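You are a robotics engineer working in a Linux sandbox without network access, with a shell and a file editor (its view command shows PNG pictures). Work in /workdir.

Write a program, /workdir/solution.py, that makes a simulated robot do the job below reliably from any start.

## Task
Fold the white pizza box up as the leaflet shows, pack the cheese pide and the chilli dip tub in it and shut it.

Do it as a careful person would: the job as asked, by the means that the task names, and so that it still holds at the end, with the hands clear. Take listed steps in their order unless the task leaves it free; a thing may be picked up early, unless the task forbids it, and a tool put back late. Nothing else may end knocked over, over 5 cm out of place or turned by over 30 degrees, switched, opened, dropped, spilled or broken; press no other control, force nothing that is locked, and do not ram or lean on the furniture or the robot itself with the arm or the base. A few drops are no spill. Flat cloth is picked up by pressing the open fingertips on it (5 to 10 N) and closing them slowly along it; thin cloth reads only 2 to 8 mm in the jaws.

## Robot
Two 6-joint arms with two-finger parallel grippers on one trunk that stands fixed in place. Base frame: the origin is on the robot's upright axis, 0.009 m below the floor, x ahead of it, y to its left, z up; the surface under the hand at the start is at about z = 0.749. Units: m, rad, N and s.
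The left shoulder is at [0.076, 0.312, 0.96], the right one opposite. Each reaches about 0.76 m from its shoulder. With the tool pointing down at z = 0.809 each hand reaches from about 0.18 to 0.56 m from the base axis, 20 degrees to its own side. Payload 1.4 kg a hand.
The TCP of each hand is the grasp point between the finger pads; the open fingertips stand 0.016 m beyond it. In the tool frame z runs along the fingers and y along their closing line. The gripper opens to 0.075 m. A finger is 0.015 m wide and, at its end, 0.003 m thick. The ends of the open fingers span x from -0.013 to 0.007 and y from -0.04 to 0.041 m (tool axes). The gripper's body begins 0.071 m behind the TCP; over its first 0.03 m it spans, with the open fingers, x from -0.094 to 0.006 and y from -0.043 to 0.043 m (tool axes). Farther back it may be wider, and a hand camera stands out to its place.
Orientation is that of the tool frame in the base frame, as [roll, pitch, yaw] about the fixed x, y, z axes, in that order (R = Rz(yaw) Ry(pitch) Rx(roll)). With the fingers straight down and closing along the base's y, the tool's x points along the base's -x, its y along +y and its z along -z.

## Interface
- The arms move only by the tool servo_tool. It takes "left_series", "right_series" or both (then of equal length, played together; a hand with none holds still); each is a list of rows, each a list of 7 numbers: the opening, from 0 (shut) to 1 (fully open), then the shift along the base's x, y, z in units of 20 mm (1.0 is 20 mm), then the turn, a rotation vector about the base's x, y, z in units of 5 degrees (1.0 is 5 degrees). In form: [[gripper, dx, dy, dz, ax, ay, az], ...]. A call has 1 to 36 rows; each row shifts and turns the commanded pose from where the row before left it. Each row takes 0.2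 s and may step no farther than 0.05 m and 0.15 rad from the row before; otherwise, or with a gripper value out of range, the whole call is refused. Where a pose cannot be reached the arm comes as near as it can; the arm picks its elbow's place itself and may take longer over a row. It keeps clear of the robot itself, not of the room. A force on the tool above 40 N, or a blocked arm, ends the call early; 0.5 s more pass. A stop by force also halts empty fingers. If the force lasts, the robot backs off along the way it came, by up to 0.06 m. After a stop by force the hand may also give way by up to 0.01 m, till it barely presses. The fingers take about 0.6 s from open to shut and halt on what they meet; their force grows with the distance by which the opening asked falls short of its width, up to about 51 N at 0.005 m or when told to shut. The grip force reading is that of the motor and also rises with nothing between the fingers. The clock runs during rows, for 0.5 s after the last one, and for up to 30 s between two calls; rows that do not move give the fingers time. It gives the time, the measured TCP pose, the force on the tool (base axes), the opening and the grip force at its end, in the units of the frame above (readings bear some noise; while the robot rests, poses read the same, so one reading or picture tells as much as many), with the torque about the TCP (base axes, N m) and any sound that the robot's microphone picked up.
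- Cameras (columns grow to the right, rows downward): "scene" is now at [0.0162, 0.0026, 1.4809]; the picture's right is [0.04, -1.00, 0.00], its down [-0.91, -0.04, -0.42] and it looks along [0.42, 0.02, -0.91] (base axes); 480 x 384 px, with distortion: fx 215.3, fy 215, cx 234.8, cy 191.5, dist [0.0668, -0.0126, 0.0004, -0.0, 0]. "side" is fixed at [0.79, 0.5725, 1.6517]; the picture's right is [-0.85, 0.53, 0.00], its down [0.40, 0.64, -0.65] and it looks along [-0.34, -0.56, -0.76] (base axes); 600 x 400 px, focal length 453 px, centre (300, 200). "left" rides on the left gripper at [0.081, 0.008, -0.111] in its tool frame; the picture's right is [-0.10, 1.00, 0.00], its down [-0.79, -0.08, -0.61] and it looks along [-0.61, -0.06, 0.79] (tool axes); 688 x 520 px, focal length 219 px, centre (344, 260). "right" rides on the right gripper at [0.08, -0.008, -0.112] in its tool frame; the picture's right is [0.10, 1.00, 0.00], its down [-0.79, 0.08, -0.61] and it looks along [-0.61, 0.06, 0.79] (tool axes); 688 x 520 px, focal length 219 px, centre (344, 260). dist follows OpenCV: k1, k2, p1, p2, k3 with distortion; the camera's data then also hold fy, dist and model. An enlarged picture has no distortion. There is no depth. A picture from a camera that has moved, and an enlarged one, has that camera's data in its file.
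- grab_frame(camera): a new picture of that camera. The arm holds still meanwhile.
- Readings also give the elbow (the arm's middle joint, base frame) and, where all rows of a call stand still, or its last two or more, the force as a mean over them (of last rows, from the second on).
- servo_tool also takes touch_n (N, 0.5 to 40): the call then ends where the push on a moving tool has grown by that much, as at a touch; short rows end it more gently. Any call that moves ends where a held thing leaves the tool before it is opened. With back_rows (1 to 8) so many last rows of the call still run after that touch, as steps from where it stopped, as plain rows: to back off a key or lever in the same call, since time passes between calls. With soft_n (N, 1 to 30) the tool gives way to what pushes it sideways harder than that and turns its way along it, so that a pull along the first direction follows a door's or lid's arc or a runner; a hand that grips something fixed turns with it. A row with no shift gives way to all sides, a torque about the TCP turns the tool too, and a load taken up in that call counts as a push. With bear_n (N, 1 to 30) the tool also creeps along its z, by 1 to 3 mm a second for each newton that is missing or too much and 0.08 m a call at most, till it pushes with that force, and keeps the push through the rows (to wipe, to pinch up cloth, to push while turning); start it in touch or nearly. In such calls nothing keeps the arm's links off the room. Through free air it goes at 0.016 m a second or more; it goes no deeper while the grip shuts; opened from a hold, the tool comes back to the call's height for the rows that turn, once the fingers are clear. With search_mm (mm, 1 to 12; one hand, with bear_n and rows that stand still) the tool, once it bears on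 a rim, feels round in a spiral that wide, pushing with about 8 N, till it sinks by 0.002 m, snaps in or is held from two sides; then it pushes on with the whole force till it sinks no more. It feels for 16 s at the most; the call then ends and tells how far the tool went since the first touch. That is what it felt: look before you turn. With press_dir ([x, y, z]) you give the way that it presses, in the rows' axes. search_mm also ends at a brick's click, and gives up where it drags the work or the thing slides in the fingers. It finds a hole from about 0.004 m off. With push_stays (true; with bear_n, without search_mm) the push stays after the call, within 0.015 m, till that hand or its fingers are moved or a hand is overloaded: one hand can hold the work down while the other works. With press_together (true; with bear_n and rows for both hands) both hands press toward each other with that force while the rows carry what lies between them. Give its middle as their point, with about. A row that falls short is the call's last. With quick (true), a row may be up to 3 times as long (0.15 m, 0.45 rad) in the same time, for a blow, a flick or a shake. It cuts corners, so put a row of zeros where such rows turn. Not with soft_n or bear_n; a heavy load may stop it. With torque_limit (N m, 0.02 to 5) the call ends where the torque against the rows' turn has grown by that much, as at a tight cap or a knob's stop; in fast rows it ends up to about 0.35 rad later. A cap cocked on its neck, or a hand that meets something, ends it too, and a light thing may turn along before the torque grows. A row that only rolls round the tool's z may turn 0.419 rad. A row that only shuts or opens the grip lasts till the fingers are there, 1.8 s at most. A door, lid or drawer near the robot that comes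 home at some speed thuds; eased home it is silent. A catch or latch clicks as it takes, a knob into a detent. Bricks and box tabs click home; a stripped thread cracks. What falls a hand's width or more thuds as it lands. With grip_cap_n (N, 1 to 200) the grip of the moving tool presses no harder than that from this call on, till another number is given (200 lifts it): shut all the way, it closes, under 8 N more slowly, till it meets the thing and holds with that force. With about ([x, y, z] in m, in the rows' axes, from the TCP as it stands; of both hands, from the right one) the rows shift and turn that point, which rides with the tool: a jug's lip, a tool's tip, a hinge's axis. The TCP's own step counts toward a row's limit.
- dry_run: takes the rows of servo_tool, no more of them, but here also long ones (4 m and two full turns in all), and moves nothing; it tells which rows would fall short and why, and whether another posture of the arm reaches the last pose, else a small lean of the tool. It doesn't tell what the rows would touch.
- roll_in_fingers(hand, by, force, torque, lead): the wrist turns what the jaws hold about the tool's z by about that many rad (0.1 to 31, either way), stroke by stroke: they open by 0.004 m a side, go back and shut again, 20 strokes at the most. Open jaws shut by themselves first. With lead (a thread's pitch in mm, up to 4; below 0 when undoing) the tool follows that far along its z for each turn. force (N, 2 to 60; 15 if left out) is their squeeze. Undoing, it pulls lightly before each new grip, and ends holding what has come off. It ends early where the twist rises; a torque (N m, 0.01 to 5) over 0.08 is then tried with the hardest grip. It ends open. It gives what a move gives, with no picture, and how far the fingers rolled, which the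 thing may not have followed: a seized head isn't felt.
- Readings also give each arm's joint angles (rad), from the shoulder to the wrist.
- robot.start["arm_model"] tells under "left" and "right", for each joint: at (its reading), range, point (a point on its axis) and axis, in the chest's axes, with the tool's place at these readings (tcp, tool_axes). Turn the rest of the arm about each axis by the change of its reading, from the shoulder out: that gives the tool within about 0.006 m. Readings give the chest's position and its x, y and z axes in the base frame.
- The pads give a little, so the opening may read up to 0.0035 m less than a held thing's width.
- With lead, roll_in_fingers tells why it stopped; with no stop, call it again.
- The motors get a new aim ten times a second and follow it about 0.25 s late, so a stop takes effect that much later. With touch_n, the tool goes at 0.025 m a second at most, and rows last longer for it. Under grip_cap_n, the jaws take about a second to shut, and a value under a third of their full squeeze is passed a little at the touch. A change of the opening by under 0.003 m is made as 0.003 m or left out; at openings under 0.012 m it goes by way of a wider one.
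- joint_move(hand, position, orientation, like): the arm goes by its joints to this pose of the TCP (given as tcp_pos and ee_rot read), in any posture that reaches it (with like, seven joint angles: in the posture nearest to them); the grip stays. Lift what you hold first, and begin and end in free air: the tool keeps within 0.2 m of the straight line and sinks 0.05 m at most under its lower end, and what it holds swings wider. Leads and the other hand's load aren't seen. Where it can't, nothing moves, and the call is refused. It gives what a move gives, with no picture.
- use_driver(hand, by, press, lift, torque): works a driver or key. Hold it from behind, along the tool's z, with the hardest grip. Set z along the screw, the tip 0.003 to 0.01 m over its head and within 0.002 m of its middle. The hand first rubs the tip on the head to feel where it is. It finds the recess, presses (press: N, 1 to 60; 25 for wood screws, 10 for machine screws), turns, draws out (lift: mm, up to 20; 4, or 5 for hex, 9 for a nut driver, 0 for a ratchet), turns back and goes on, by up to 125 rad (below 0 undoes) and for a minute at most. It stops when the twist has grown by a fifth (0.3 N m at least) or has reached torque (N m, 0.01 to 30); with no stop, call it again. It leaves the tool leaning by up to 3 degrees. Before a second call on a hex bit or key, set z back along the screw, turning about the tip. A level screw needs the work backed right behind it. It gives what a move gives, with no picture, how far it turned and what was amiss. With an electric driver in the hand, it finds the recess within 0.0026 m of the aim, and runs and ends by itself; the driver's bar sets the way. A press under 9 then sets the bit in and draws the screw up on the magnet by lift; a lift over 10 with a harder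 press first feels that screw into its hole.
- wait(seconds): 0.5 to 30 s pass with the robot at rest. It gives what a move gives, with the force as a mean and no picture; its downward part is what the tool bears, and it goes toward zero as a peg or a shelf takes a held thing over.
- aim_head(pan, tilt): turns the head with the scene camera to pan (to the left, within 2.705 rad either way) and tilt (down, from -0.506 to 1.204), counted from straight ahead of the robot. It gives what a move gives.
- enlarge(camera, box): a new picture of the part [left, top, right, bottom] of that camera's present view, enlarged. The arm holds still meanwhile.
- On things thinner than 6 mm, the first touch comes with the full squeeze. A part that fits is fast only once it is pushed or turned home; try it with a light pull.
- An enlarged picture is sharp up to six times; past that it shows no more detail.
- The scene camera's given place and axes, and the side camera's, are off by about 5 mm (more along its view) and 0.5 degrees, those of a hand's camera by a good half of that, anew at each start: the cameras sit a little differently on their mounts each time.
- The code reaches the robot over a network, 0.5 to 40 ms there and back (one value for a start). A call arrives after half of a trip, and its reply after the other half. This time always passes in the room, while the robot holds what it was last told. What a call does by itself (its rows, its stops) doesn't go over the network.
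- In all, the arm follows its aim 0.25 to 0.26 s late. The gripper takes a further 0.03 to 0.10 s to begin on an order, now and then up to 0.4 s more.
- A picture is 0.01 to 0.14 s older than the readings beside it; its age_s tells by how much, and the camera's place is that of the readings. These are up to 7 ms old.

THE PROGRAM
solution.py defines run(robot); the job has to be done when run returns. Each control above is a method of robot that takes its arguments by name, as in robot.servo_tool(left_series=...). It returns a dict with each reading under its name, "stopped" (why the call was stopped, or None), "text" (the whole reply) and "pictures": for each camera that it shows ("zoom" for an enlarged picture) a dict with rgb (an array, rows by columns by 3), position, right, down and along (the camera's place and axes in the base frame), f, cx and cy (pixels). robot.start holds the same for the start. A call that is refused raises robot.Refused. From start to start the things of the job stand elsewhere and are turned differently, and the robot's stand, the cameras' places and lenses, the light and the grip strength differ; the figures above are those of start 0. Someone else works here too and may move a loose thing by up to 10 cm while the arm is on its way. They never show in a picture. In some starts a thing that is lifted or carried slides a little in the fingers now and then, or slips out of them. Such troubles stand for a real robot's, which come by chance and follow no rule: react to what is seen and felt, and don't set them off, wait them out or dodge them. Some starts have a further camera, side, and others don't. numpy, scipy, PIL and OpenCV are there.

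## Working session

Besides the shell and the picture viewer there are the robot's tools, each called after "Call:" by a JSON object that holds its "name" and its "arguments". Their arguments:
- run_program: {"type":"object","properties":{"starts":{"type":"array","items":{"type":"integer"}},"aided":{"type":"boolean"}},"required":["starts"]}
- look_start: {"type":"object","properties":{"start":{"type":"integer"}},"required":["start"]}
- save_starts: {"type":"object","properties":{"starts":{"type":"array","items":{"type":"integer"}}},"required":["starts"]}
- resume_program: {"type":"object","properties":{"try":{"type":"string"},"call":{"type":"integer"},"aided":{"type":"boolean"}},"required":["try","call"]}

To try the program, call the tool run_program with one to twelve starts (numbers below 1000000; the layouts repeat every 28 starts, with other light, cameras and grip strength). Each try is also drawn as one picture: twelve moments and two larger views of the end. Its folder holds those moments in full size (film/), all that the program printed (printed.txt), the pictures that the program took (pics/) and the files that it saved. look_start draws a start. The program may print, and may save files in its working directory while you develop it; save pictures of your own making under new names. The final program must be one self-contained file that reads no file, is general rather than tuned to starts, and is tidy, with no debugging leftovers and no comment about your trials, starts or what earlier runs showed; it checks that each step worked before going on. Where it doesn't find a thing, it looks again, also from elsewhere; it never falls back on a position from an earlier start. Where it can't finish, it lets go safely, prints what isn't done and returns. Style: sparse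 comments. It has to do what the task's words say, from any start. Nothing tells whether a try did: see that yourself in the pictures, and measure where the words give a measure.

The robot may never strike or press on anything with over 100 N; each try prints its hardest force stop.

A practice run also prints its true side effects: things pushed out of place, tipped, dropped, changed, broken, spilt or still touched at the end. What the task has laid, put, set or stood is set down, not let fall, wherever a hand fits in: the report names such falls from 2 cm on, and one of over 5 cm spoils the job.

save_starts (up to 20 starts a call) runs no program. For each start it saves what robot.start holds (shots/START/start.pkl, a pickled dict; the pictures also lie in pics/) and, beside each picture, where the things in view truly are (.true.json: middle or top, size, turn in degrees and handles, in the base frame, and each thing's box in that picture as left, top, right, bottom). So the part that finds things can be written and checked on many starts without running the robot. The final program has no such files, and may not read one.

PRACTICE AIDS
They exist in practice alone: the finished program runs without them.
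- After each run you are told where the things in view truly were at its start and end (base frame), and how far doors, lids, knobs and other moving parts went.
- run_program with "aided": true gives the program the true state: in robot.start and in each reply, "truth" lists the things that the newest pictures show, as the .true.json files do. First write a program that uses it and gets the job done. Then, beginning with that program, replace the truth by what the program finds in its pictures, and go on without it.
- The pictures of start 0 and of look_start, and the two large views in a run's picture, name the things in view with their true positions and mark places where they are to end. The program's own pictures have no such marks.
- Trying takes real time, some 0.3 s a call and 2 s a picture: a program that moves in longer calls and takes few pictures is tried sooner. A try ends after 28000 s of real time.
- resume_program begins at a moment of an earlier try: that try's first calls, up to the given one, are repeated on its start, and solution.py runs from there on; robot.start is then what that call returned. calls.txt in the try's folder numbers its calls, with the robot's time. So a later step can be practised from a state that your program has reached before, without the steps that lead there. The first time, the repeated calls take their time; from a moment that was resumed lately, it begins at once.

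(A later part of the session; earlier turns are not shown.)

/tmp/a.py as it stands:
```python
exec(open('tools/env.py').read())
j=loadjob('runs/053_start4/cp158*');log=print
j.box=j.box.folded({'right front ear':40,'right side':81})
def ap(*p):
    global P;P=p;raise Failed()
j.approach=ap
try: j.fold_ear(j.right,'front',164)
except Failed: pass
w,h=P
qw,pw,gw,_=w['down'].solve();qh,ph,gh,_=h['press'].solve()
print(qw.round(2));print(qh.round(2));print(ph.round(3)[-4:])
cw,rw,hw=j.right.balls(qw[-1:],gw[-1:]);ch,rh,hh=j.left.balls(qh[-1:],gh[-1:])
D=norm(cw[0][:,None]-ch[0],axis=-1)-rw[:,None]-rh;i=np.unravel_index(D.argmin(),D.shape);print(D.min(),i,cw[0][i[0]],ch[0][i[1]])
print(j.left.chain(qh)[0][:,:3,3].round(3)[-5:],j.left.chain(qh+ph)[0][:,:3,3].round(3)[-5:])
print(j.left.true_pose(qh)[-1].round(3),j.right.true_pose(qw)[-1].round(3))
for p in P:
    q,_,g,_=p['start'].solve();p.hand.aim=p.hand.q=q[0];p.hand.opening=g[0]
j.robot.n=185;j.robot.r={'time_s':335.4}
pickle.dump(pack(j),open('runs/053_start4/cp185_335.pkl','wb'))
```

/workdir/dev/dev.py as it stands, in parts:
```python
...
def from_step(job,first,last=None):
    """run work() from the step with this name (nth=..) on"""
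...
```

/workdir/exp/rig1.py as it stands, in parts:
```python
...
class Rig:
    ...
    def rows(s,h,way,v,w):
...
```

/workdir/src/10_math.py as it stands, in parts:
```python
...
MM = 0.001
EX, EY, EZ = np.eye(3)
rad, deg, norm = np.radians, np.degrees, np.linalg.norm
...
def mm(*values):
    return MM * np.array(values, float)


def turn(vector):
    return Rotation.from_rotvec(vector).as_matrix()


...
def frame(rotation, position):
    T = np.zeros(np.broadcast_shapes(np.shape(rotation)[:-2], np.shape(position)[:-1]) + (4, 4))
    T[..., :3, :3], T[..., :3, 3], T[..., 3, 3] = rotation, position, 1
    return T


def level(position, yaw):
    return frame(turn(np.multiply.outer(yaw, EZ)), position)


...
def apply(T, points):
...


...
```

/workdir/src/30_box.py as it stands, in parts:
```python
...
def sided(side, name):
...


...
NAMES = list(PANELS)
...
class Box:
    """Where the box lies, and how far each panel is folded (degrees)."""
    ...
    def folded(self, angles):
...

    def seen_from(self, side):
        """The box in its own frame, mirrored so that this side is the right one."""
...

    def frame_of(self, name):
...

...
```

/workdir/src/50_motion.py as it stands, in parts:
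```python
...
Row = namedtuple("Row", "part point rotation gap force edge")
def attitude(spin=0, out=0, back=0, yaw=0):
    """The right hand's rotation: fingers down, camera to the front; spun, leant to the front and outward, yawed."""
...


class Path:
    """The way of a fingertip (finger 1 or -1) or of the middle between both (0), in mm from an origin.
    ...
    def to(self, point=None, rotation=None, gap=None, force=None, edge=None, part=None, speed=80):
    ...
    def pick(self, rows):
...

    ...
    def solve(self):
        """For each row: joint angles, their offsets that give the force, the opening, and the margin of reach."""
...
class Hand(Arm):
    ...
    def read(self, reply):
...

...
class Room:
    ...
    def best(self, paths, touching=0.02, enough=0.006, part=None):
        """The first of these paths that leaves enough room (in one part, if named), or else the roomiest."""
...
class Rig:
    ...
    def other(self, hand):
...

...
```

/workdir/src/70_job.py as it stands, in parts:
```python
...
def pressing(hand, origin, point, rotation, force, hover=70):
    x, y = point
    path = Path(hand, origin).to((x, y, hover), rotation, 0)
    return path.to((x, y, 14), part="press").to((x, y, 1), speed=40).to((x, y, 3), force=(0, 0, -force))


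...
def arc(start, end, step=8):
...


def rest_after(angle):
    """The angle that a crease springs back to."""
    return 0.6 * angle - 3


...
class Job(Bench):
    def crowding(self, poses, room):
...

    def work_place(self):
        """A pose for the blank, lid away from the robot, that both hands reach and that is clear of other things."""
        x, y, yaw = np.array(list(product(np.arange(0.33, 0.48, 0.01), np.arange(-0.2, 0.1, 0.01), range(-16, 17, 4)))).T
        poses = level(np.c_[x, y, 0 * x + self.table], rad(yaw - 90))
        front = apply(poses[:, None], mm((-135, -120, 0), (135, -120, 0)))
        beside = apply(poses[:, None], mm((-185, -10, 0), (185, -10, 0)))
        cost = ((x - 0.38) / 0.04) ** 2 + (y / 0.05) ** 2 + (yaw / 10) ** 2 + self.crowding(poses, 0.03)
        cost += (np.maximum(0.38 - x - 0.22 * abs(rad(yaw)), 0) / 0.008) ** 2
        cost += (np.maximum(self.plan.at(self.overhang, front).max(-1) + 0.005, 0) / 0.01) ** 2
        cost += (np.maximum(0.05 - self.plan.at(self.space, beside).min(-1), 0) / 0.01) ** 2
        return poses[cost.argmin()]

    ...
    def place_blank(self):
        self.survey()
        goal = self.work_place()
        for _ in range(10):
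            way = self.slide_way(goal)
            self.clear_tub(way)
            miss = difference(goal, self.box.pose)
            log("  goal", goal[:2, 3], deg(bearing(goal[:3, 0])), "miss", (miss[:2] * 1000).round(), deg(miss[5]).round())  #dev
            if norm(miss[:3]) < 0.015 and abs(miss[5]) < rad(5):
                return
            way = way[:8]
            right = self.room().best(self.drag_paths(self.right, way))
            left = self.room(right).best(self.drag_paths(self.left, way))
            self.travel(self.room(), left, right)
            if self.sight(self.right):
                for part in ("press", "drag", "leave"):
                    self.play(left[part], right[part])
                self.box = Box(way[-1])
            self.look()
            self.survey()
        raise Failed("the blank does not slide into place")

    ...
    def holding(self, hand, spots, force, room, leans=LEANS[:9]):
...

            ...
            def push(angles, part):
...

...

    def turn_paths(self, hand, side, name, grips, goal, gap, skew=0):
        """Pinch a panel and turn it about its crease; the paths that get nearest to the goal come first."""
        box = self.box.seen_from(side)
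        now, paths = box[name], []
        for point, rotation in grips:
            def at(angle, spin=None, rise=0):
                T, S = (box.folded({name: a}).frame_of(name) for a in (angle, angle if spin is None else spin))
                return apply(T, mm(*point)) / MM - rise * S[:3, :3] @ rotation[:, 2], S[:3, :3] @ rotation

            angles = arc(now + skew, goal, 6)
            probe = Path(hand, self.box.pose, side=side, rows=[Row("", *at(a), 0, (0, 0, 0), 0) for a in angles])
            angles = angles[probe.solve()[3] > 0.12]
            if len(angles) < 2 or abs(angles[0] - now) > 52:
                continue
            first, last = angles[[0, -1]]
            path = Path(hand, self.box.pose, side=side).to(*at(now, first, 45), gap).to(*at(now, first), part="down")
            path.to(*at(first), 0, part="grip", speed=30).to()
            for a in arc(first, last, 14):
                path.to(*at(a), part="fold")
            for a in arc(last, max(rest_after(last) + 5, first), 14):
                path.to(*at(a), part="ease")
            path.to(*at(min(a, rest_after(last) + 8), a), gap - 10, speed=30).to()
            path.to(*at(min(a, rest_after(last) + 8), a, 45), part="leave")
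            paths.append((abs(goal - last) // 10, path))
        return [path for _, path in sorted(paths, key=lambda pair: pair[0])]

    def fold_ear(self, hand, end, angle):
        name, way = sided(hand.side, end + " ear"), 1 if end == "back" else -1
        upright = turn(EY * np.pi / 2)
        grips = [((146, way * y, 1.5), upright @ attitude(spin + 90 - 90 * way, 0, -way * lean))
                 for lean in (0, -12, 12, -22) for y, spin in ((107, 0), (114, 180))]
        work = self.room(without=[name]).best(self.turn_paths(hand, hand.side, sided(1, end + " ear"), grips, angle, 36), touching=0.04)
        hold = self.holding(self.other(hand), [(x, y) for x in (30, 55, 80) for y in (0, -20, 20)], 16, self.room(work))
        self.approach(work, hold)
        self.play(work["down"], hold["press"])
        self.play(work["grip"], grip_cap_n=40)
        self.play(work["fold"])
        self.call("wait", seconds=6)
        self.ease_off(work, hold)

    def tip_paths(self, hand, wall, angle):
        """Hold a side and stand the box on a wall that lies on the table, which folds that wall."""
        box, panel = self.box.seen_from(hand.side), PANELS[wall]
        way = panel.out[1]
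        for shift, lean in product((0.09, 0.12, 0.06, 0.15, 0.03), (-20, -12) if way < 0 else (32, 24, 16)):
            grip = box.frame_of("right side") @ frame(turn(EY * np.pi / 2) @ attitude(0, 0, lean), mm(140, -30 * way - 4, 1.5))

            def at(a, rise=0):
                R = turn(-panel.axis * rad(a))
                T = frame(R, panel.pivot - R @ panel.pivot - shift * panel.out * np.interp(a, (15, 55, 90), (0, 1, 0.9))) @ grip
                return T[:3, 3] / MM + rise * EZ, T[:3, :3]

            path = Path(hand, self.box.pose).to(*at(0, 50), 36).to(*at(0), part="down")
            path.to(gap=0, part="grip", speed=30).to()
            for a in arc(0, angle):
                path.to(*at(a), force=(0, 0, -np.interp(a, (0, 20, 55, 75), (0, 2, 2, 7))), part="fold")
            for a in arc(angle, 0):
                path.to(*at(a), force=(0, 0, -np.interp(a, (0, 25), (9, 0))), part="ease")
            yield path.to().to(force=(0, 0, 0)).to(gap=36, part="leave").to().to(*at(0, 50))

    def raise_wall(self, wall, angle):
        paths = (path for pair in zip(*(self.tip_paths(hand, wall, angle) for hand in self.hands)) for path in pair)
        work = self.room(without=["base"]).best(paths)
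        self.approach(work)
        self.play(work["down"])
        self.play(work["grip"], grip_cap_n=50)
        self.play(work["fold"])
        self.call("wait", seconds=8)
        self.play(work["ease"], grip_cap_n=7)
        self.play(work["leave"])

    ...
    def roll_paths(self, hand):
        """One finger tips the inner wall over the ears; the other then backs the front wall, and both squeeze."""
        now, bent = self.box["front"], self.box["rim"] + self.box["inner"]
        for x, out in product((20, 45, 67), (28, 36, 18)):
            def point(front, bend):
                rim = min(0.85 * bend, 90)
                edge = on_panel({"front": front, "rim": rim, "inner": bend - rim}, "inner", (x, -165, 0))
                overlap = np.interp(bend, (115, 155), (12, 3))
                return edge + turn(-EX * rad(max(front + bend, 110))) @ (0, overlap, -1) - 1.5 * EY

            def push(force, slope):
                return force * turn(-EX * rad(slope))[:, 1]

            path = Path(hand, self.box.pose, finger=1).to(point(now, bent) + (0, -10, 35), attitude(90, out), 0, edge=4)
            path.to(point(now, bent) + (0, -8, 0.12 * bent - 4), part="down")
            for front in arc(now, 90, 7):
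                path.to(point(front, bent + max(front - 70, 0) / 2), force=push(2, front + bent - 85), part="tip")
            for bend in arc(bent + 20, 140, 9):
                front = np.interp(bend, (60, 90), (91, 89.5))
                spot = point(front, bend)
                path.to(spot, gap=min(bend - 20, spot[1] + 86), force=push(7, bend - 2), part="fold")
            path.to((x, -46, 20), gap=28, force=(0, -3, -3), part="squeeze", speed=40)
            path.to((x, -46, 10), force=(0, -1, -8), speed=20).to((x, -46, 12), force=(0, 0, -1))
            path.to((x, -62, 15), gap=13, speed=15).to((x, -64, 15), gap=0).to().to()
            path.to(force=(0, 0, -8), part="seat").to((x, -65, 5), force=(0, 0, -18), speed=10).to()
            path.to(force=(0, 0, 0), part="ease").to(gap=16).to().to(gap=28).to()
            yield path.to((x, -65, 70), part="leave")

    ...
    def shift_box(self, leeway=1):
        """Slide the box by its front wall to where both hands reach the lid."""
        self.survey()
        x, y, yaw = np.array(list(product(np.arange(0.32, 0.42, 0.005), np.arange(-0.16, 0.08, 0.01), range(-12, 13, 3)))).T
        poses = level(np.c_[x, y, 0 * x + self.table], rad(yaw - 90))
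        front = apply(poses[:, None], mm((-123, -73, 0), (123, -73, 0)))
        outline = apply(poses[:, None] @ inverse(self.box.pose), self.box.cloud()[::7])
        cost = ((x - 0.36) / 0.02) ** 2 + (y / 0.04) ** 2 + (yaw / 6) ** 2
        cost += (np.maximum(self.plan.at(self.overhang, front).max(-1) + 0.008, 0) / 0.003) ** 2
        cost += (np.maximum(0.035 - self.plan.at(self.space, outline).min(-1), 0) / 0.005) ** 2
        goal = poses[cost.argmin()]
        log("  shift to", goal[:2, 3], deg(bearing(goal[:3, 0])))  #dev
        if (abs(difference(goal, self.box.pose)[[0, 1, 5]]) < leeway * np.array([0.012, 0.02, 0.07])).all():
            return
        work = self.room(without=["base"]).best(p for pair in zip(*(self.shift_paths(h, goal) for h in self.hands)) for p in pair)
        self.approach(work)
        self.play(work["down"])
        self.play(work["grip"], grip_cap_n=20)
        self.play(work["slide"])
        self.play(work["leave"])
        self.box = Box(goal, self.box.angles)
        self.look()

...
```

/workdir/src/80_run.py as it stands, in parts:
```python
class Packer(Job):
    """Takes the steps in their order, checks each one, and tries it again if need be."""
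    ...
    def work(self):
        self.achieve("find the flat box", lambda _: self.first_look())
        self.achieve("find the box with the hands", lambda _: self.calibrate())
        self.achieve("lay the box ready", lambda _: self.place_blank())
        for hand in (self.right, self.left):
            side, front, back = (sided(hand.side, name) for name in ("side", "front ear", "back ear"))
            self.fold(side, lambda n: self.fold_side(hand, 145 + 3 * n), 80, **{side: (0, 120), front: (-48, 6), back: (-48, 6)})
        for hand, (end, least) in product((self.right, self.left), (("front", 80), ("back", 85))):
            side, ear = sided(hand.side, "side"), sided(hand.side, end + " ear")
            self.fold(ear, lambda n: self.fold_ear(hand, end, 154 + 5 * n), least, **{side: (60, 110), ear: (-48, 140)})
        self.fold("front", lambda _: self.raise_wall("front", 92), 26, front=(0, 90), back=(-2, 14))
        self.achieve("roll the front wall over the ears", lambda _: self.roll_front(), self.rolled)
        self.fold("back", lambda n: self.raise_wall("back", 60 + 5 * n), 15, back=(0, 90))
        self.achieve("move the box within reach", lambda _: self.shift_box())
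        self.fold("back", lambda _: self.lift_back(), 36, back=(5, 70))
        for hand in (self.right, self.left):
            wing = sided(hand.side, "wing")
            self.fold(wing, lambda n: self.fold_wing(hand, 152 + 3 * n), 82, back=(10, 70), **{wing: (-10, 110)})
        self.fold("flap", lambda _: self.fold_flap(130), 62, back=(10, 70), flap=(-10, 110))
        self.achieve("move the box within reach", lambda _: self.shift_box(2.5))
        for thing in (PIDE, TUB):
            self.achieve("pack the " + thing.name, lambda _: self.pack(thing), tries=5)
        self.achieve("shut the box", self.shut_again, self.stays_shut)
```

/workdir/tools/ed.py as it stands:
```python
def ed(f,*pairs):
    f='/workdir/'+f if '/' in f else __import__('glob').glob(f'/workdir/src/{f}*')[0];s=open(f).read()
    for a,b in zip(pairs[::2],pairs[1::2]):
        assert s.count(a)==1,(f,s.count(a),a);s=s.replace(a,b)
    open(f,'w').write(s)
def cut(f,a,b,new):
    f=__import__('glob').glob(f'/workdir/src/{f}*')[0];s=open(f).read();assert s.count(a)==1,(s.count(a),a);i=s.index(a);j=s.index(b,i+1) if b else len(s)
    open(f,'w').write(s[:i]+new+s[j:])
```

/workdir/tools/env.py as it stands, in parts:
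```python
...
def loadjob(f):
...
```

Call:
{"name": "resume_program", "arguments": {"try": "053_start4", "call": 185, "aided": true}}

```text
start 4: the program crashed; ended at 335 s after 0 calls; force stops 0; side effects: none; picture: runs/054_start4/film.png
truly, at the start (base frame, m): white pizza box middle [0.296, 0.021, 0.734], turned -102.0 degrees; cheese pide middle [0.548, 0.318, 0.75], turned -40.0 degrees; white pizza box inside top [0.297, 0.02, 0.736], turned -102.0 degrees; chilli dip tub middle [0.374, -0.263, 0.749], turned 135.0 degrees; pide board middle [0.548, 0.318, 0.736], turned -128.0 degrees; white pizza box right back ear middle [0.356, -0.14, 0.734], turned to 0.0 degrees (shut 90.0, open 0.0); white pizza box right side middle [0.265, -0.12, 0.734], turned to 0.0 degrees (shut 90.0, open 0.0); white pizza box left front ear middle [0.232, 0.182, 0.734], turned to 0.0 degrees (shut 90.0, open 0.0); white pizza box left side middle [0.327, 0.161, 0.734], turned to 0.0 degrees (shut 90.0, open 0.0); white pizza box right lid wing middle [0.449, -0.15, 0.734], turned to 0.0 degrees (shut 90.0, open 0.0)
truly, at the end (base frame, m): white pizza box middle [0.349, -0.002, 0.734], turned -97.0 degrees; cheese pide middle [0.548, 0.318, 0.75], turned -40.0 degrees; white pizza box inside top [0.351, -0.002, 0.736], turned -97.0 degrees; chilli dip tub middle [0.373, -0.266, 0.749], turned 136.0 degrees; white pizza box right front ear middle [0.248, -0.097, 0.759], turned to 39.8 degrees (shut 90.0, open 0.0); white pizza box left side middle [0.363, 0.121, 0.757], turned to 84.7 degrees (shut 90.0, open 0.0); white pizza box right side middle [0.335, -0.125, 0.757], turned to 82.2 degrees (shut 90.0, open 0.0); white pizza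 box front wall middle [0.256, 0.009, 0.734], turned to 0.1 degrees (shut 90.0, open 0.0); white pizza box back wall middle [0.443, -0.012, 0.734], turned to 0.0 degrees (shut 90.0, open 0.0); white pizza box wall top middle [0.23, 0.012, 0.734], turned to -0.0 degrees (shut 90.0, open 0.0); white pizza box left front ear middle [0.268, 0.135, 0.756], turned to -6.7 degrees (shut 90.0, open 0.0); white pizza box left back ear middle [0.457, 0.113, 0.756], turned to -6.7 degrees (shut 90.0, open 0.0); white pizza box inner wall middle [0.205, 0.015, 0.734], turned to -0.0 degrees (shut 90.0, open 0.0); white pizza box right back ear middle [0.427, -0.141, 0.756], turned to -12.0 degrees (shut 90.0, open 0.0); white pizza box lid middle [0.531, -0.023, 0.734], turned to -0.0 degrees (shut 90.0, open 0.0); white pizza box left lid wing middle [0.549, 0.11, 0.734], turned to 1.2 degrees (shut 90.0, open 0.0)
truly, parts that move: white pizza box right back ear turns from 90 (shut) to 0 (open) degrees: 0 at the start, -26.5 to 0.1 on the way, -12 at the end; white pizza box right side turns from 90 (shut) to 0 (open) degrees: 0 at the start, 0 to 145.5 on the way, 82.2 at the end; white pizza box left front ear turns from 90 (shut) to 0 (open) degrees: 0 at the start, -19.3 to 0 on the way, -6.7 at the end; white pizza box left side turns from 90 (shut) to 0 (open) degrees: 0 at the start, 0 to 143 on the way, 84.7 at the end; white pizza box right lid wing turns from 90 (shut) to 0 (open) degrees: 0 at the start, 0 to 1 on the way, 1 at the end; white pizza box left back ear turns from 90 (shut) to 0 (open) degrees: 0 at the start, -19.3 to 0.3 on the way, -6.7 at the end; white pizza box back wall turns from 90 (shut) to 0 (open) degrees: -0 at the start, -0 to 0.7 on the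 way, 0 at the end; white pizza box left lid wing turns from 90 (shut) to 0 (open) degrees: 0 at the start, 0 to 1.2 on the way, 1.2 at the end
Traceback (most recent call last):
  File "solution.py", line 1800, in run
    f=min([f for f in glob.glob('/workdir/runs/*/cp*.pkl') if abs(float(f[:-4].split('_')[-1])-t)<1.5],key=d);log('resume',f);job=unpack(robot,f)
  File "solution.py", line 1799, in d
    _,H,_,tt=pickle.load(open(f,'rb'));return abs(tt-t)*.01+sum(norm(h['q']-np.delete(robot.start[h['name']+'_joint angles'],2)) for h in H)
             ~~~~~~~~~~~^^^^^^^^^^^^^^
```

```bash
cd /workdir && cat runs/$(ls runs | tail -1)/log.txt | cut -c1-200
```

```text
(no output)
```

```bash
cd /workdir && sed -i 's/^j.robot.n=185/del j.approach;j.robot.n=185/' /tmp/a.py && python3 /tmp/a.py >/dev/null
```

```text
(no output)
```

Call:
{"name": "resume_program", "arguments": {"try": "053_start4", "call": 185, "aided": true}}

```text
start 4: the program ran to its end; ended at 341 s after 7 calls; force stops 0; side effects: st box is still touched; picture: runs/055_start4/film.png
truly, at the start (base frame, m): white pizza box middle [0.296, 0.021, 0.734], turned -102.0 degrees; cheese pide middle [0.548, 0.318, 0.75], turned -40.0 degrees; white pizza box inside top [0.297, 0.02, 0.736], turned -102.0 degrees; chilli dip tub middle [0.374, -0.263, 0.749], turned 135.0 degrees; pide board middle [0.548, 0.318, 0.736], turned -128.0 degrees; white pizza box right back ear middle [0.356, -0.14, 0.734], turned to 0.0 degrees (shut 90.0, open 0.0); white pizza box right side middle [0.265, -0.12, 0.734], turned to 0.0 degrees (shut 90.0, open 0.0); white pizza box left front ear middle [0.232, 0.182, 0.734], turned to 0.0 degrees (shut 90.0, open 0.0); white pizza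 box left side middle [0.327, 0.161, 0.734], turned to 0.0 degrees (shut 90.0, open 0.0); white pizza box right lid wing middle [0.449, -0.15, 0.734], turned to 0.0 degrees (shut 90.0, open 0.0)
truly, at the end (base frame, m): white pizza box middle [0.349, -0.002, 0.734], turned -97.0 degrees; cheese pide middle [0.548, 0.318, 0.75], turned -40.0 degrees; white pizza box inside top [0.351, -0.002, 0.736], turned -97.0 degrees; chilli dip tub middle [0.373, -0.266, 0.749], turned 136.0 degrees; white pizza box right front ear middle [0.248, -0.097, 0.759], turned to 39.8 degrees (shut 90.0, open 0.0); white pizza box left side middle [0.363, 0.121, 0.757], turned to 84.7 degrees (shut 90.0, open 0.0); white pizza box front wall middle [0.256, 0.009, 0.734], turned to 0.1 degrees (shut 90.0, open 0.0); white pizza box back wall middle [0.443, -0.012, 0.734], turned to 0.0 degrees (shut 90.0, open 0.0); white pizza box right side middle [0.335, -0.125, 0.757], turned to 82.2 degrees (shut 90.0, open 0.0); white pizza box wall top middle [0.23, 0.012, 0.734], turned to -0.0 degrees (shut 90.0, open 0.0); white pizza box inner wall middle [0.205, 0.015, 0.734], turned to -0.0 degrees (shut 90.0, open 0.0); white pizza box left back ear middle [0.457, 0.113, 0.756], turned to -6.7 degrees (shut 90.0, open 0.0); white pizza box left front ear middle [0.268, 0.135, 0.756], turned to -6.7 degrees (shut 90.0, open 0.0); white pizza box right back ear middle [0.427, -0.141, 0.756], turned to -12.0 degrees (shut 90.0, open 0.0); white pizza box lid middle [0.531, -0.023, 0.734], turned to -0.0 degrees (shut 90.0, open 0.0); white pizza box left lid wing middle [0.549, 0.11, 0.734], turned to 1.2 degrees (shut 90.0, open 0.0)
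truly, parts that move: white pizza box right back ear turns from 90 (shut) to 0 (open) degrees: 0 at the start, -12 to 0 on the way, -12 at the end; white pizza box right side turns from 90 (shut) to 0 (open) degrees: 0 at the start, 0 to 82.2 on the way, 82.2 at the end; white pizza box left front ear turns from 90 (shut) to 0 (open) degrees: 0 at the start, -6.7 to 0 on the way, -6.7 at the end; white pizza box left side turns from 90 (shut) to 0 (open) degrees: 0 at the start, 0 to 84.7 on the way, 84.7 at the end; white pizza box right lid wing turns from 90 (shut) to 0 (open) degrees: 0 at the start, 0 to 0 on the way, 0 at the end; white pizza box right front ear turns from 90 (shut) to 0 (open) degrees: 39.8 at the start, 39.8 to 39.8 on the way, 39.8 at the end; white pizza box front wall turns from 90 (shut) to 0 (open) degrees: 0.1 at the start, 0.1 to 0.1 on the way, 0.1 at the end; white pizza box back wall turns from 90 (shut) to 0 (open) degrees: 0 at the start, 0 to 0 on the way, 0 at the end
```

```bash
cd /workdir && cat runs/$(ls runs | tail -1)/log.txt | cut -c1-200
```

```text
resume /workdir/runs/053_start4/cp185_335.pkl
    plan right 8 #4
    plan left 17 #0
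[-1.1, 1.1, 0.9] [0.1, -0.5, 0.5] [0.3495, 0.0267, 0.8225] [0.2417, -0.0958, 0.8286] 335.4
     r.down (95 -102 30) e(-1 1 0) F(1 0 2) g35  RS=82 RF=40
[-0.3, 1.2, 1.2] [0.3, -0.3, 2.0] [0.3495, 0.0267, 0.8224] [0.2362, -0.0804, 0.7849] 336.7
     l.press (28 -1 4) e(-2 -1 3) F(0 0 -1) 
[-4.0, 3.5, 1.2] [0.0, -1.3, 0.5] [0.3504, 0.024, 0.7553] [0.2363, -0.0805, 0.785] 338.5
     l.press (29 0 2) e(-1 0 1) F(0 0 -4) 
[-0.2, -0.1, 4.9] [0.2, 0.2, 0.2] [0.3518, 0.0252, 0.7527] [0.2363, -0.0805, 0.785] 339.2
     l.press (28 0 3) e(-2 0 1) F(0 0 -8) 
[0.8, -0.4, 10.7] [0.6, 0.2, 1.0] [0.3517, 0.0253, 0.7523] [0.2363, -0.0805, 0.785] 339.9
     l.press (28 0 4) e(-2 0 1) F(0 0 -12) 
[1.8, -1.0, 12.6] [-0.3, 0.5, 0.3] [0.3512, 0.0251, 0.7521] [0.2363, -0.0805, 0.785] 340.6
     l.press (27 0 4) e(-3 0 1) F(0 0 -16) 
[-2.0, 0.8, 15.6] [-0.1, -0.6, 0.8] [0.3503, 0.0244, 0.7514] [0.2363, -0.0805, 0.785] 341.4
```

```bash
cd /workdir && for s in 14 21 22 16; do tools/seg 053_$s 'CP.*left back ear' 'CP.*fold the front' 'sight' 170; done; tools/seg 053_22 'CP.*roll' 'CP.*fold the back' 'sight' 170
```

```text
== CP 286 fold the left back ear t 606 real 670
 plan right 8 #5
 r.grip (120 24 26) e(-2 -2 6) F(0 0 -1) g2 RB=80 box+[1 2 0 0 0]
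 r.fold (125 14 99) e(3 0 1) F(0 -1 -6) g2 front=64 RS=90 box+[ 13 -10 65 2 64]
 r.ease (123 29 25) e(1 3 5) F(-1 -1 -1) g3 front=34 RS=87 box+[-12 7 -63 -2 -62]
 r.leave (125 22 66) e(2 -4 -4) F(0 0 2) box+[ 1 0 -2 0 -2]
 look 297 388/446 [387. -7.] -94 [ 3. -3.] front=36/34 RS=87/88 RF=96/92 RB=87/79 LS=82/82 LF=93/92 LB=92/90
== CP 297 fold the front t 639 real 710
== CP 252 fold the left back ear t 541 real 610
 plan left 7 #4
 l.down (123 27 25) e(-1 1 6) F(0 0 -1) LB=84
 l.grip (121 26 26) e(-3 0 7) F(0 0 -2) g2 LS=82 LB=78 box+[ 1 -3 0 0 0]
 l.fold (123 18 101) e(-1 3 3) F(2 -5 -5) g2 front=61 LS=88 box+[12 7 63 -3 61]
 l.ease (122 30 26) e(-2 4 6) F(-1 0 -2) g3 front=32 back=3 LS=83 box+[-14 -5 -59 2 -58]
 l.leave (123 26 63) e(0 0 -7) F(0 1 2) back=-0 box+[ 1 -2 -4 -1 -3]
 look 263 395/446 [382. -28.] -92 [12. -5.] front=33/32 RS=90/91 RF=95/92 RB=92/92 LS=83/84 LF=94/92 LB=86/78
== CP 263 fold the front t 574 real 649
== CP 267 fold the left back ear t 555 real 621
 plan right 17 #5
 r.grip (120 27 28) e(-3 1 8) F(0 0 -3) g2 RS=84 RB=81 box+[ 2 4 0 -1 0]
 r.fold (123 19 103) e(0 4 4) F(1 -5 -3) g2 front=58 RS=89 box+[ 12 -10 61 3 58]
 r.ease (122 29 27) e(-1 3 7) F(-1 -1 -2) g3 front=30 back=3 RS=85 box+[-16 8 -57 -2 -55]
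 r.leave (121 26 66) e(-2 0 -4) F(0 1 1) back=-0 box+[ 1 1 -4 0 -3]
 look 278 405/447 [389. 1.] -95 [-4. 10.] front=32/30 RS=85/86 RF=95/92 RB=87/81 LS=82/82 LF=94/92 LB=87/87
== CP 278 fold the front t 588 real 660
== CP 298 fold the left back ear t 639 real 704
 plan left 11 #4
 l.grip (124 28 27) e(0 2 7) F(0 0 -3) g2 LB=90 box+[-1 -2 0 -1 0]
 l.fold (117 17 105) e(-8 2 6) F(4 -8 -2) g2 front=61 LS=82 box+[13 -3 63 -3 61]
 l.ease (124 32 27) e(0 6 7) F(-1 -1 -2) g3 front=32 back=2 LS=79 box+[-15 4 -59 1 -58]
 l.leave (126 26 67) e(1 0 -3) F(0 0 1) back=-0 box+[-1 0 -4 0 -3]
 look 309 410/460 [380. -1.] -96 [6. 2.] front=33/32 RS=85/85 RF=95/92 RB=91/91 LS=80/80 LF=93/92 LB=93/88
== CP 309 fold the front t 671 real 744
== CP 321 roll the front wall over the ears t 659 real 753
 plan left 12 #18
 l.fold (118 -82 95) e(-4 31 -7) F(-1 -4 -4) g2 back=50 RB=86 box+[-81 5 56 -1 50]
 l.ease (125 -40 15) e(3 -6 -5) F(0 1 1) g3 back=22 box+[ 73 0 -54 1 -49]
 l.leave (122 -33 66) e(0 1 -4) F(0 -2 4) box+[ 1 0 -2 0 -1]
 look 332 331/359 [384. 7.] -96 [-3. 9.] front=90/89 rim=90/90 inner=90/90 back=21/21 RS=89/89 RF=95/90 RB=87/86 LS=89/90 LF=94/90 LB=87/87
== CP 332 fold the back t 691 real 793
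```

```bash
cd /workdir && rm runs/053_start4/cp185_335.pkl && python3 - <<'E'
exec(open('tools/ed.py').read())
ed('70','''path.to((x, y, 14), part="press").to((x, y, 1), speed=40).to((x, y, 3), force''','''path.to((x, y, 12), part="press").to((x, y, -2), speed=25).to().to((x, y, 3), force''',
'mm(140, -30 * way - 4, 1.5)','mm(140, -25 * way - 9, 1.5)')
cut('70','    def turn_paths','        hold = self.holding(self.other(hand), [(x, y) for x in (30, 55, 80)','''    def ear_paths(self, hand, end, goal):
        """Pinch an ear and turn it about its crease; the paths that get nearest to the goal come first."""
        box, name, way = self.box.seen_from(hand.side), "right %s ear" % end, 1 if end == "back" else -1
        now, paths = box[name], []
        for skew, lean, (y, spin) in product((0, 28, 46), (0, -12, 12, -22), ((107, 0), (114, 180))):
            rotation = turn(EY * np.pi / 2) @ attitude(spin + 90 - 90 * way, 0, -way * lean)

            def at(angle, turned=None, rise=0):
                T, S = (box.folded({name: a}).frame_of(name) for a in (angle, angle if turned is None else turned))
                R = S[:3, :3] @ rotation
                return apply(T, mm(146, way * y, 1.5)) / MM - rise * R[:, 2], R

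            angles = arc(now + skew, goal, 6)
            angles = angles[Path(hand, self.box.pose, rows=[Row("", *at(a), 0, (0, 0, 0), 0) for a in angles]).solve()[3] > 0.12]
            if len(angles) < 2 or abs(angles[0] - now) > 52:
                continue
            first, last = angles[[0, -1]]
            path = Path(hand, self.box.pose).to(*at(now, first, 45), 36).to(*at(now, first), part="down")
            path.to(*at(first), 0, part="grip", speed=30).to()
            for a in arc(first, last, 14):
                path.to(*at(a), part="fold")
            for a in arc(last, max(rest_after(last) + 5, first), 14):
                path.to(*at(a), part="ease")
            rest = min(a, rest_after(last) + 8)
            path.to(*at(rest, a), 26, speed=30).to().to(*at(rest, a, 45), part="leave")
            paths.append((abs(goal - last) // 10, path))
        return [path for _, path in sorted(paths, key=lambda pair: pair[0])]

    def fold_ear(self, hand, end, angle):
        room = self.room(without=[sided(hand.side, end + " ear")])
        work = room.best(self.ear_paths(hand, end, angle), touching=0.04, enough=0.003)
''')
E
cat > tools/feas.py <<'E'
# feas.py STEP [x,...] : plan a step for all calibrations and some box poses
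exec(open('/workdir/tools/env.py').read())
from multiprocessing import Pool
class Got(Exception): pass
def ap(*p): raise Got(*p)
def plan(f,*a):
    try: f(*a)
    except Got as g: return g.args
    except Failed: return None
UP={'left side':84,'right side':84};EARS={n:92 for n in NAMES if 'ear' in n};ROLL={'front':90,'rim':90,'inner':90,'left side':89,'right side':89}
def ears(j):
    j.box=j.box.folded({**UP,**{n:-7 for n in EARS}});out=''
    for h,end in product((j.right,j.left),('front','back')):
        n=sided(h.side,end+' ear')
        for k in range(4):
            p=plan(j.fold_ear,h,end,154+5*k)
            if not p: out+='x';break
            r=p[0]['fold'].rows[-1].point;a=deg(np.arctan2(121.5-r[0],(r[1]*(1 if end=='back' else -1)-68.2)));j.box=j.box.folded({n:max(j.box[n],rest_after(a)+2)})
            if j.box[n]>84: out+=str(k+1);break
        else: out+='X'
        j.box=j.box.folded({n:92})
    return out
def num(p): return 'X' if not p else '/'.join(str(q.number) for q in p)+'s%s'%min(SL[-len(p):])
def front(j): j.box=j.box.folded({**UP,**EARS});return num(plan(j.raise_wall,'front',92))
def back(j): j.box=j.box.folded({**EARS,**ROLL});return num(plan(j.raise_wall,'back',60))
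def roll(j): j.box=j.box.folded({**UP,**EARS,'front':32});return num(plan(j.roll_front))
def side(j):
    a=num(plan(j.fold_side,j.right,145));j.box=j.box.folded({'right side':84});return a+','+num(plan(j.fold_side,j.left,145))
def lift(j): j.box=j.box.folded({**EARS,**ROLL,'back':21});return num(plan(j.lift_back))
def wing(j):
    j.box=j.box.folded({**EARS,**ROLL,'back':45});a=num(plan(j.fold_wing,j.right,152));j.box=j.box.folded({'lid':17,'right wing':90});return a+','+num(plan(j.fold_wing,j.left,152))
def flap(j): j.box=j.box.folded({**EARS,**ROLL,'back':45,'lid':17,'right wing':90,'left wing':90});return num(plan(j.fold_flap,130))
def shut(j): j.box=j.box.folded({**EARS,**ROLL,'back':36,'lid':17,'right wing':90,'left wing':90,'flap':72});return num(plan(j.shut))
SL=[]
def one(a):
    f,x,yaw=a;j=loadjob(f);globals()['log']=lambda *a:SL.append(a[2]) if 'plan' in a[0] else None;globals()['why']=lambda *a:0
    j.approach=ap;j.places={};j.clutter=np.zeros((1,3));j.box=Box(level([x,0,j.table],rad(yaw-90)));return globals()[sys.argv[1]](j)
if __name__=='__main__':
    F=sorted(glob.glob('/workdir/runs/053*/cp66_*'));print([f.split('start')[1].split('/')[0] for f in F])
    with Pool(2) as P:
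        for i,x in enumerate(eval(sys.argv[2]) if sys.argv[2:] else (.345,.36,.38,.395)):
            print(x,*P.map(one,[(f,x,(-6,0,6)[(i+k)%3]) for k,f in enumerate(F)]),sep='  ',flush=True)
E
export OMP_NUM_THREADS=1 OPENBLAS_NUM_THREADS=1; time python3 tools/feas.py ears; python3 tools/feas.py front; python3 tools/feas.py back
```

```text
['14', '16', '20', '21', '22', '3', '4', '9']
0.345  2122  2121  2221  2121  2121  2221  2122  2121
0.36  1111  2221  1111  2111  2211  1112  2111  1221
0.38  1211  1112  1111  1211  1112  1211  1211  1112
0.395  1112  1211  1211  1112  1111  1211  1112  1112
['14', '16', '20', '21', '22', '3', '4', '9']
0.345  4s-1  13s13  12s9  12s8  12s17  5s6  12s14  12s7
0.36  13s16  12s4  13s14  12s10  5s9  13s19  12s18  5s7
0.38  5s9  4s13  5s12  12s17  5s7  5s15  4s8  4s7
0.395  5s16  4s16  14s3  5s7  1s8  0s4  5s17  4s11
['14', '16', '20', '21', '22', '3', '4', '9']
0.345  X  X  23s-1  X  X  23s2  22s-1  X
0.36  X  21s0  X  X  23s-1  20s-2  22s2  23s-2
0.38  21s8  20s3  21s4  X  23s7  21s5  21s8  20s5
0.395  23s4  20s3  19s12  20s3  21s8  19s15  18s13  20s7
real	1m58.866s
user	3m36.059s
sys	0m0.195s
```

```bash
cd /workdir && python3 - <<'E'
exec(open('tools/ed.py').read())
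ed('70','''        for shift, lean in product((0.09, 0.12, 0.06, 0.15, 0.03), (-20, -12) if way < 0 else (32, 24, 16)):
            grip = box.frame_of("right side") @ frame(turn(EY * np.pi / 2) @ attitude(0, 0, lean), mm(140, -25 * way - 9, 1.5))
''','''        for goal, shift, lean in product((angle, angle - 6, angle - 12), (0.12, 0.15, 0.17, 0.09), leans):
            grip = box.frame_of("right side") @ frame(turn(EY * np.pi / 2) @ attitude(0, 0, lean), mm(140, y, 1.5))
''','        way = panel.out[1]\n','        y, leans = (16, (-20, -12)) if wall == "front" else (-34, (24, 16, 8))\n',
'for a in arc(0, angle):','for a in arc(0, goal):','for a in arc(angle, 0):','for a in arc(goal, 0):',
'work = self.room(without=["base"]).best(paths)','work = self.room(without=["base"]).best(paths, enough=0.002)')
E
export OMP_NUM_THREADS=1 OPENBLAS_NUM_THREADS=1; python3 tools/feas.py back .335,.345,.36,.38,.395;for s in side roll; do python3 tools/feas.py $s .335,.35,.38,.4; done;  for s in lift wing flap shut; do python3 tools/feas.py $s .345,.36,.375,.39; done
```

```text
['14', '16', '20', '21', '22', '3', '4', '9']
0.335  38s5  41s2  35s2  16s-3  34s4  35s5  34s3  X
0.345  64s3  33s4  38s5  41s3  35s4  32s3  17s5  35s4
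0.36  15s6  8s2  15s4  39s4  17s7  9s4  15s7  14s4
0.38  9s3  8s3  6s3  32s8  6s6  6s4  6s3  14s5
0.395  7s10  8s7  7s6  14s2  6s9  1s5  6s5  13s7
['14', '16', '20', '21', '22', '3', '4', '9']
0.335  X,0/0s4  6/0s8,6/0s6  6/0s7,7/0s4  X,6/0s8  6/0s7,6/0s7  0/0s8,7/0s4  X,6/0s7  7/0s6,7/0s7
0.35  6/0s7,0/0s5  0/0s6,7/0s6  6/0s7,0/0s5  6/0s7,6/0s8  0/0s6,6/0s9  6/0s6,0/0s5  6/0s7,6/0s6  0/0s6,7/0s7
0.38  0/0s6,0/0s8  0/0s8,0/0s7  0/0s7,0/0s5  0/0s6,6/0s7  0/0s8,0/0s7  0/0s8,0/0s5  0/0s7,0/0s9  0/0s8,0/0s6
0.4  0/0s6,0/0s5  0/0s8,0/0s9  0/0s7,0/0s8  0/0s8,0/0s8  0/0s7,0/0s6  0/0s8,0/0s9  0/0s7,0/0s6  0/0s6,0/0s7
['14', '16', '20', '21', '22', '3', '4', '9']
0.335  X  X  X  X  X  X  X  X
0.35  X  X  X  X  X  X  X  X
0.38  0/0s6  5/0s1  0/0s6  3/0s4  0/0s6  0/0s6  7/0s3  6/0s3
0.4  0/0s6  0/0s6  0/0s6  0/0s6  0/0s6  0/0s6  0/0s6  0/0s6
['14', '16', '20', '21', '22', '3', '4', '9']
0.345  27/1s7  27/0s7  27/0s7  10/1s6  10/0s9  27/0s7  27/1s7  10/0s10
0.36  27/1s7  27/0s7  10/1s7  10/0s7  27/0s7  27/1s7  10/0s8  27/0s7
0.375  27/0s7  27/1s7  10/3s7  27/0s7  27/1s7  27/3s7  27/0s7  27/1s7
0.39  27/1s7  27/2s7  27/18s7  27/1s7  27/2s6  27/18s7  27/1s7  10/2s6
['14', '16', '20', '21', '22', '3', '4', '9']
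0.345  0/1s8,1/0s5  1/0s5,1/0s5  1/0s5,0/4s8  0/4s8,1/0s5  1/0s5,1/0s5  1/0s5,0/4s8  0/1s8,1/0s5  1/0s5,1/0s5
0.36  1/0s5,0/4s8  1/0s5,0/0s5  1/0s5,0/4s8  0/4s8,1/0s5  1/0s5,0/4s8  0/0s5,0/4s7  1/0s5,1/0s5  1/0s5,0/1s7
0.375  1/0s5,0/8s8  0/4s8,1/0s5  1/0s5,0/4s8  0/8s6,0/0s5  0/0s5,0/8s6  1/0s5,0/4s8  1/0s5,0/4s8  0/4s8,1/0s5
0.39  0/4s8,X  0/8s8,0/0s5  0/8s-2,0/8s8  0/8s8,1/0s5  1/0s5,0/8s8  0/10s-3,0/8s8  0/0s5,0/10s0  0/0s5,1/0s5
['14', '16', '20', '21', '22', '3', '4', '9']
0.345  0/1s8  0/0s8  0/0s8  0/0s8  0/0s6  0/0s8  0/1s8  0/0s8
0.36  0/1s8  0/0s8  0/1s8  0/0s8  0/0s8  0/1s8  0/1s8  0/0s8
0.375  0/2s8  0/3s8  0/3s8  0/0s8  0/1s8  0/3s8  0/2s8  0/1s6
0.39  0/3s8  0/2s8  0/4s8  0/3s8  0/4s8  0/4s8  0/3s8  0/4s8
['14', '16', '20', '21', '22', '3', '4', '9']
0.345  1/5s6  X  11/1s1  X  7/0s2  8/1s4  17/5s1  17/0s-3
0.36  1/0s15  12/1s-1  1/0s16  12/1s-1  7/1s7  1/0s18  7/0s11  14/1s3
0.375  1/2s19  7/0s9  1/1s19  17/2s5  1/0s19  1/1s19  1/2s12  1/0s12
0.39  1/0s19  1/1s14  1/2s19  1/0s8  1/1s19  1/2s18  1/0s19  1/1s19
```

```bash
cd /workdir && for s in 16 14 22; do echo; tools/seg 053_$s 'CP.*fold the front' 'CP.*roll\|AGAIN roll' 'sight|plan' 150; done; F=fine tools/seg 053_16 'CP.*fold the front' 'squeeze' 'sight|plan' 110 | tail -32
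```

```text
== CP 309 fold the front t 671 real 744
 r.down (19 -165 39) e(-1 0 2) F(0 0 -2) l.press (120 10 3) e(-1 2 0) F(0 0 -20) g2 LS=90 box+[0 2 0 0 0]
 r.tip (20 -70 86) e(0 1 2) F(0 2 -1) front=88 rim=6 inner=5
 r.fold (19 -54 19) e(-1 -12 -3) F(1 -4 -3) rim=95 inner=61 RS=90 RF=90 LF=90 box+[-2 -2 0 0 0]
 r.squeeze (23 -66 10) e(3 -2 -5) F(0 0 2) g9 front=90 rim=70 inner=110
 r.seat (22 -63 11) e(2 2 6) F(-1 0 -22) g8 
 l.leave (124 6 68) e(-1 -2 -2) F(0 0 1) front=52 rim=53 inner=63 LS=85
 look 343 308/427 [378. -1.] -96 [6. 2.] front=53/52 rim=82/53 inner=98/63 RS=85/88 RF=95/88 RB=91/91 LS=80/85 LF=93/88 LB=93/88
 look 344 309/427 [378. -1.] -96 [6. 2.] front=53/52 rim=82/53 inner=98/63 RS=85/88 RF=95/88 RB=91/91 LS=80/85 LF=93/88 LB=93/88
 look 345 308/427 [378. -1.] -96 [6. 2.] front=53/52 rim=82/53 inner=98/63 RS=85/88 RF=95/88 RB=91/91 LS=80/85 LF=93/88 LB=93/88
 look 346 309/427 [378. -1.] -96 [6. 2.] front=53/52 rim=82/53 inner=98/63 RS=85/88 RF=95/88 RB=91/91 LS=80/85 LF=93/88 LB=93/88
 look 347 369/515 [378. -1.] -96 [6. 2.] front=51/52 rim=45/53 inner=-31/63 RS=85/88 RF=95/88 RB=91/91 LS=80/85 LF=93/88 LB=93/88
 look 348 367/515 [378. -1.] -96 [6. 2.] front=51/52 rim=45/53 inner=-31/63 RS=85/88 RF=95/88 RB=91/91 LS=80/85 LF=93/88 LB=93/88
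AGAIN roll the front wall over the ears

== CP 297 fold the front t 639 real 710
 l.down (20 -163 41) e(0 0 1) F(0 0 -1) r.press (122 8 3) e(1 0 0) F(0 0 -20) g2 RS=90 box+[-1 -2 0 0 0]
 l.tip (16 -71 87) e(-4 1 4) F(0 2 -1) front=88 rim=6 inner=4
 l.fold (21 -52 17) e(1 -10 -4) F(1 -5 -2) rim=93 inner=67 RF=90 LS=90 LF=90
 l.squeeze (24 -65 6) e(4 -1 -9) F(1 0 4) g8 front=90 rim=70 inner=110 box+[-2 0 3 1 1]
 l.seat (24 -61 7) e(4 4 2) F(-1 0 -20) g9 rim=78 inner=103 box+[ 0 0 -3 0 -1]
 l.ease (20 -64 4) e(0 1 -1) F(0 0 1) inner=101
 look 333 306/381 [385. -10.] -93 [ 3. -4.] front=105/90 rim=82/78 inner=98/101 RS=87/90 RF=96/90 RB=87/79 LS=82/89 LF=93/90 LB=92/90
 !! 337 heard: click, click
 r.press (39 -65 49) e(-1 0 0) F(0 0 -24) rim=88 inner=91
 look 340 318/370 [386. -9.] -94 [ 4. -3.] front=94/89 rim=90/88 inner=90/91 RS=89/90 RF=96/90 RB=87/79 LS=89/89 LF=93/90 LB=92/90
== CP 340 roll the front wall over the ears t 710 real 800

== CP 278 fold the front t 588 real 660
 l.down (19 -165 37) e(-1 2 3) F(-2 0 -3) r.press (119 10 4) e(-2 2 1) F(0 0 -21) g2 RS=90
 l.tip (16 -67 87) e(-4 4 3) F(0 2 -1) front=90 rim=6 inner=5
 l.fold (18 -49 18) e(-2 -8 -3) F(0 -4 -3) rim=96 inner=61 RF=90 LS=90 LF=90
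 l.squeeze (26 -62 5) e(6 2 -10) F(1 0 4) g9 rim=70 inner=110
 l.seat (23 -61 6) e(3 4 1) F(-1 0 -19) g9 
 l.ease (19 -58 5) e(-1 7 0) F(0 0 1) rim=75 inner=104
 r.leave (124 6 67) e(1 -2 -3) F(0 0 1) box+[1 2 0 0 0]
 look 314 287/360 [390. 3.] -95 [-4. 10.] front=90/90 rim=82/76 inner=98/103 RS=85/90 RF=95/90 RB=87/81 LS=82/88 LF=94/90 LB=87/87
 !! 318 heard: click, click
 r.press (37 -64 50) e(-3 1 1) F(0 0 -24) rim=90 inner=90
 look 321 325/370 [390. 3.] -96 [-3. 10.] front=93/89 rim=90/90 inner=90/90 RS=89/90 RF=95/90 RB=87/81 LS=89/89 LF=94/90 LB=87/87
== CP 321 roll the front wall over the ears t 659 real 753
== CP 309 fold the front t 671 real 744
 r.down (19 -165 39) e(-1 0 2) F(0 0 -2) l.press (120 10 3) e(-1 2 0) F(0 0 -20) g2 LS=90 box+[0 2 0 0 0]
 r.tip (20 -70 86) e(0 1 2) F(0 2 -1) front=88 rim=6 inner=5
 0 r.fold (20 -61 85) e(0 5 2) F(0 3 -1) front=91 rim=10 inner=8
 1 r.fold (20 -58 83) e(0 4 1) F(0 4 -2) front=91 rim=13 inner=11 LF=96
 2 r.fold (21 -55 83) e(1 1 3) F(-1 3 -3) front=91 rim=14 inner=12 RF=97 LF=99 box+[ 2 -1 0 1 0]
 3 r.fold (21 -52 82) e(1 0 5) F(-1 3 -5) front=91 rim=16 inner=12 RF=99 LF=101 box+[ 3 -1 0 1 0]
 3 r.fold (21 -51 82) e(1 2 5) F(-1 4 -5) front=91 rim=18 inner=12 RF=101 LF=104 box+[ 3 -1 0 1 0]
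 4 r.fold (22 -46 80) e(2 2 6) F(-1 4 -7) front=91 rim=24 inner=13 RF=102 LF=106 box+[ 4 -2 0 2 0]
 4 r.fold (22 -42 77) e(2 6 4) F(-1 4 -5) front=91 rim=30 inner=13 RF=102 LF=107 box+[ 4 -2 0 2 0]
 5 r.fold (21 -38 76) e(1 6 5) F(-1 2 -6) front=91 rim=35 inner=13 RF=103 LF=108 box+[ 4 -2 0 2 0]
 6 r.fold (21 -34 72) e(1 8 6) F(-1 2 -7) front=91 rim=43 inner=14 RF=103 LF=109 box+[ 5 -2 0 2 0]
 7 r.fold (20 -30 66) e(0 9 5) F(0 0 -6) front=91 rim=53 inner=13 RF=103 LF=108 box+[ 5 -2 0 2 0]
 8 r.fold (20 -28 61) e(0 10 4) F(0 -1 -6) g47 front=91 rim=62 inner=13 RF=99 LF=104 box+[ 5 -2 0 2 0]
 9 r.fold (19 -27 55) e(-1 10 3) F(0 -2 -6) g50 front=91 rim=70 inner=13 RF=98 LF=97 box+[ 5 -2 0 2 0]
 9 r.fold (20 -26 53) e(0 11 2) F(0 -2 -6) g50 front=90 rim=74 inner=12 RF=98 box+[ 5 -2 0 2 0]
 10 r.fold (19 -29 48) e(-1 8 1) F(0 -3 -6) rim=84 inner=12 RS=88 RF=96 box+[ 4 -2 0 2 0]
 11 r.fold (19 -31 44) e(-1 6 3) F(0 -3 -7) g50 front=85 rim=91 inner=13 RS=90 box+[ 4 -2 0 2 0]
 11 r.fold (19 -31 44) e(-1 6 3) F(0 -4 -8) g50 front=85 rim=92 inner=14 RS=90 box+[ 4 -2 0 2 0]
 11 r.fold (19 -31 44) e(-1 6 2) F(0 -5 -10) g50 front=85 rim=92 inner=15 RS=90 box+[ 4 -2 0 2 0]
 11 r.fold (19 -32 41) e(-1 5 0) F(0 -5 -10) g50 front=84 rim=91 inner=21 RS=90 RF=90 LF=91 box+[ 4 -2 0 2 0]
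 12 r.fold (19 -34 34) e(-1 4 -3) F(1 -7 -8) front=85 rim=86 inner=40 RS=90 RF=89 LF=89 box+[ 4 -2 0 2 0]
 13 r.fold (18 -50 20) e(-2 -12 -12) F(2 -7 -4) rim=95 inner=60 RS=90 RF=90 LF=90 box+[-1 -2 0 0 0]
 14 r.fold (19 -53 19) e(-1 -13 -7) F(2 -5 -3) g48 rim=95 inner=63 RS=90 RF=90 LF=90 box+[-1 -2 0 0 0]
 15 r.fold (19 -54 19) e(-1 -12 -3) F(1 -4 -3) rim=95 inner=61 RS=90 RF=90 LF=90 box+[-2 -2 0 0 0]
 r.fold (19 -54 19) e(-1 -12 -3) F(1 -4 -3) rim=95 inner=61 RS=90 RF=90 LF=90 box+[-2 -2 0 0 0]
 r.squeeze (23 -66 10) e(3 -2 -5) F(0 0 2) g9 front=90 rim=70 inner=110
```

```bash
cd /workdir && python3 - <<'E'
exec(open('tools/ed.py').read())
ed('70','for x, out in product((20, 45, 67), (28, 36, 18)):','for x, out, back in product((20, 45, 67), (28, 36, 18), (0, -15, -28)):',
'(0, -10, 35), attitude(90, out), 0, edge=4)','(0, -10, 35), attitude(90, out, back), 0, edge=4)',
'''            path.to(point(now, bent) + (0, -8, 0.12 * bent - 4), part="down")
''','''            path.to(point(now, bent) + (0, 0.2 * back - 8, 0.12 * bent - 4), part="down")
''',
'''path.to(point(front, bent + max(front - 70, 0) / 2), force=push(2, front + bent - 85), part="tip")''',
'''path.to(point(front, bent + max(front - 70, 0) / 2), attitude(90, out, np.interp(front, (45, 80), (back, 0))),
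                        force=push(2, front + bent - 85), part="tip")''',
'''            path.to((x, -62, 15), gap=13, speed=15).to((x, -64, 15), gap=0).to().to()
            path.to(force=(0, 0, -8), part="seat").to((x, -65, 5), force=(0, 0, -18), speed=10).to()
''','''            path.to((x, -61, 15), gap=13, speed=15)
            path.to((x, -64, 15), attitude(90, out, -14), part="seat", speed=8).to()
            path.to((x, -62, 15), attitude(90, out), speed=15)
''',
'self.crowding(poses, 0.03)','self.crowding(poses, 0.025)','norm(miss[:3]) < 0.015','norm(miss[:3]) < 0.011',
'((x - 0.36) / 0.02) ** 2','((x - 0.372) / 0.015) ** 2','np.array([0.012, 0.02, 0.07])','np.array([0.009, 0.02, 0.07])')
ed('80','self.shift_box(2.5)','self.shift_box(1.6)')
E
export OMP_NUM_THREADS=1 OPENBLAS_NUM_THREADS=1; python3 tools/feas.py roll .335,.35,.365
cat >> dev/dev.py <<'E'
def by_rows(job,*parts):
    old=Packer.play
    def play(s,*paths,**k):
        if paths[0].rows[0].part in parts:
            for i in range(max(len(p.rows) for p in paths)): old(s,*[p.pick([p.rows[min(i,len(p.rows)-1)]]) for p in paths],**k)
        else: old(s,*paths,**k)
    Packer.play=play
E
tools/build <<'E'
def script(job,resumed):
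    by_rows(job,'seat');from_step(job,'over the ears','fold the back')
E
```

```text
['14', '16', '20', '21', '22', '3', '4', '9']
0.335  52/0s2  X  47/0s-2  X  X  29/0s3  40/0s0  X
0.35  2/0s6  5/0s6  2/0s6  11/0s-2  5/0s6  2/0s6  4/0s6  23/0s6
0.365  2/0s6  3/0s6  2/0s6  3/0s6  2/0s6  2/0s6  3/0s6  2/0s6
```

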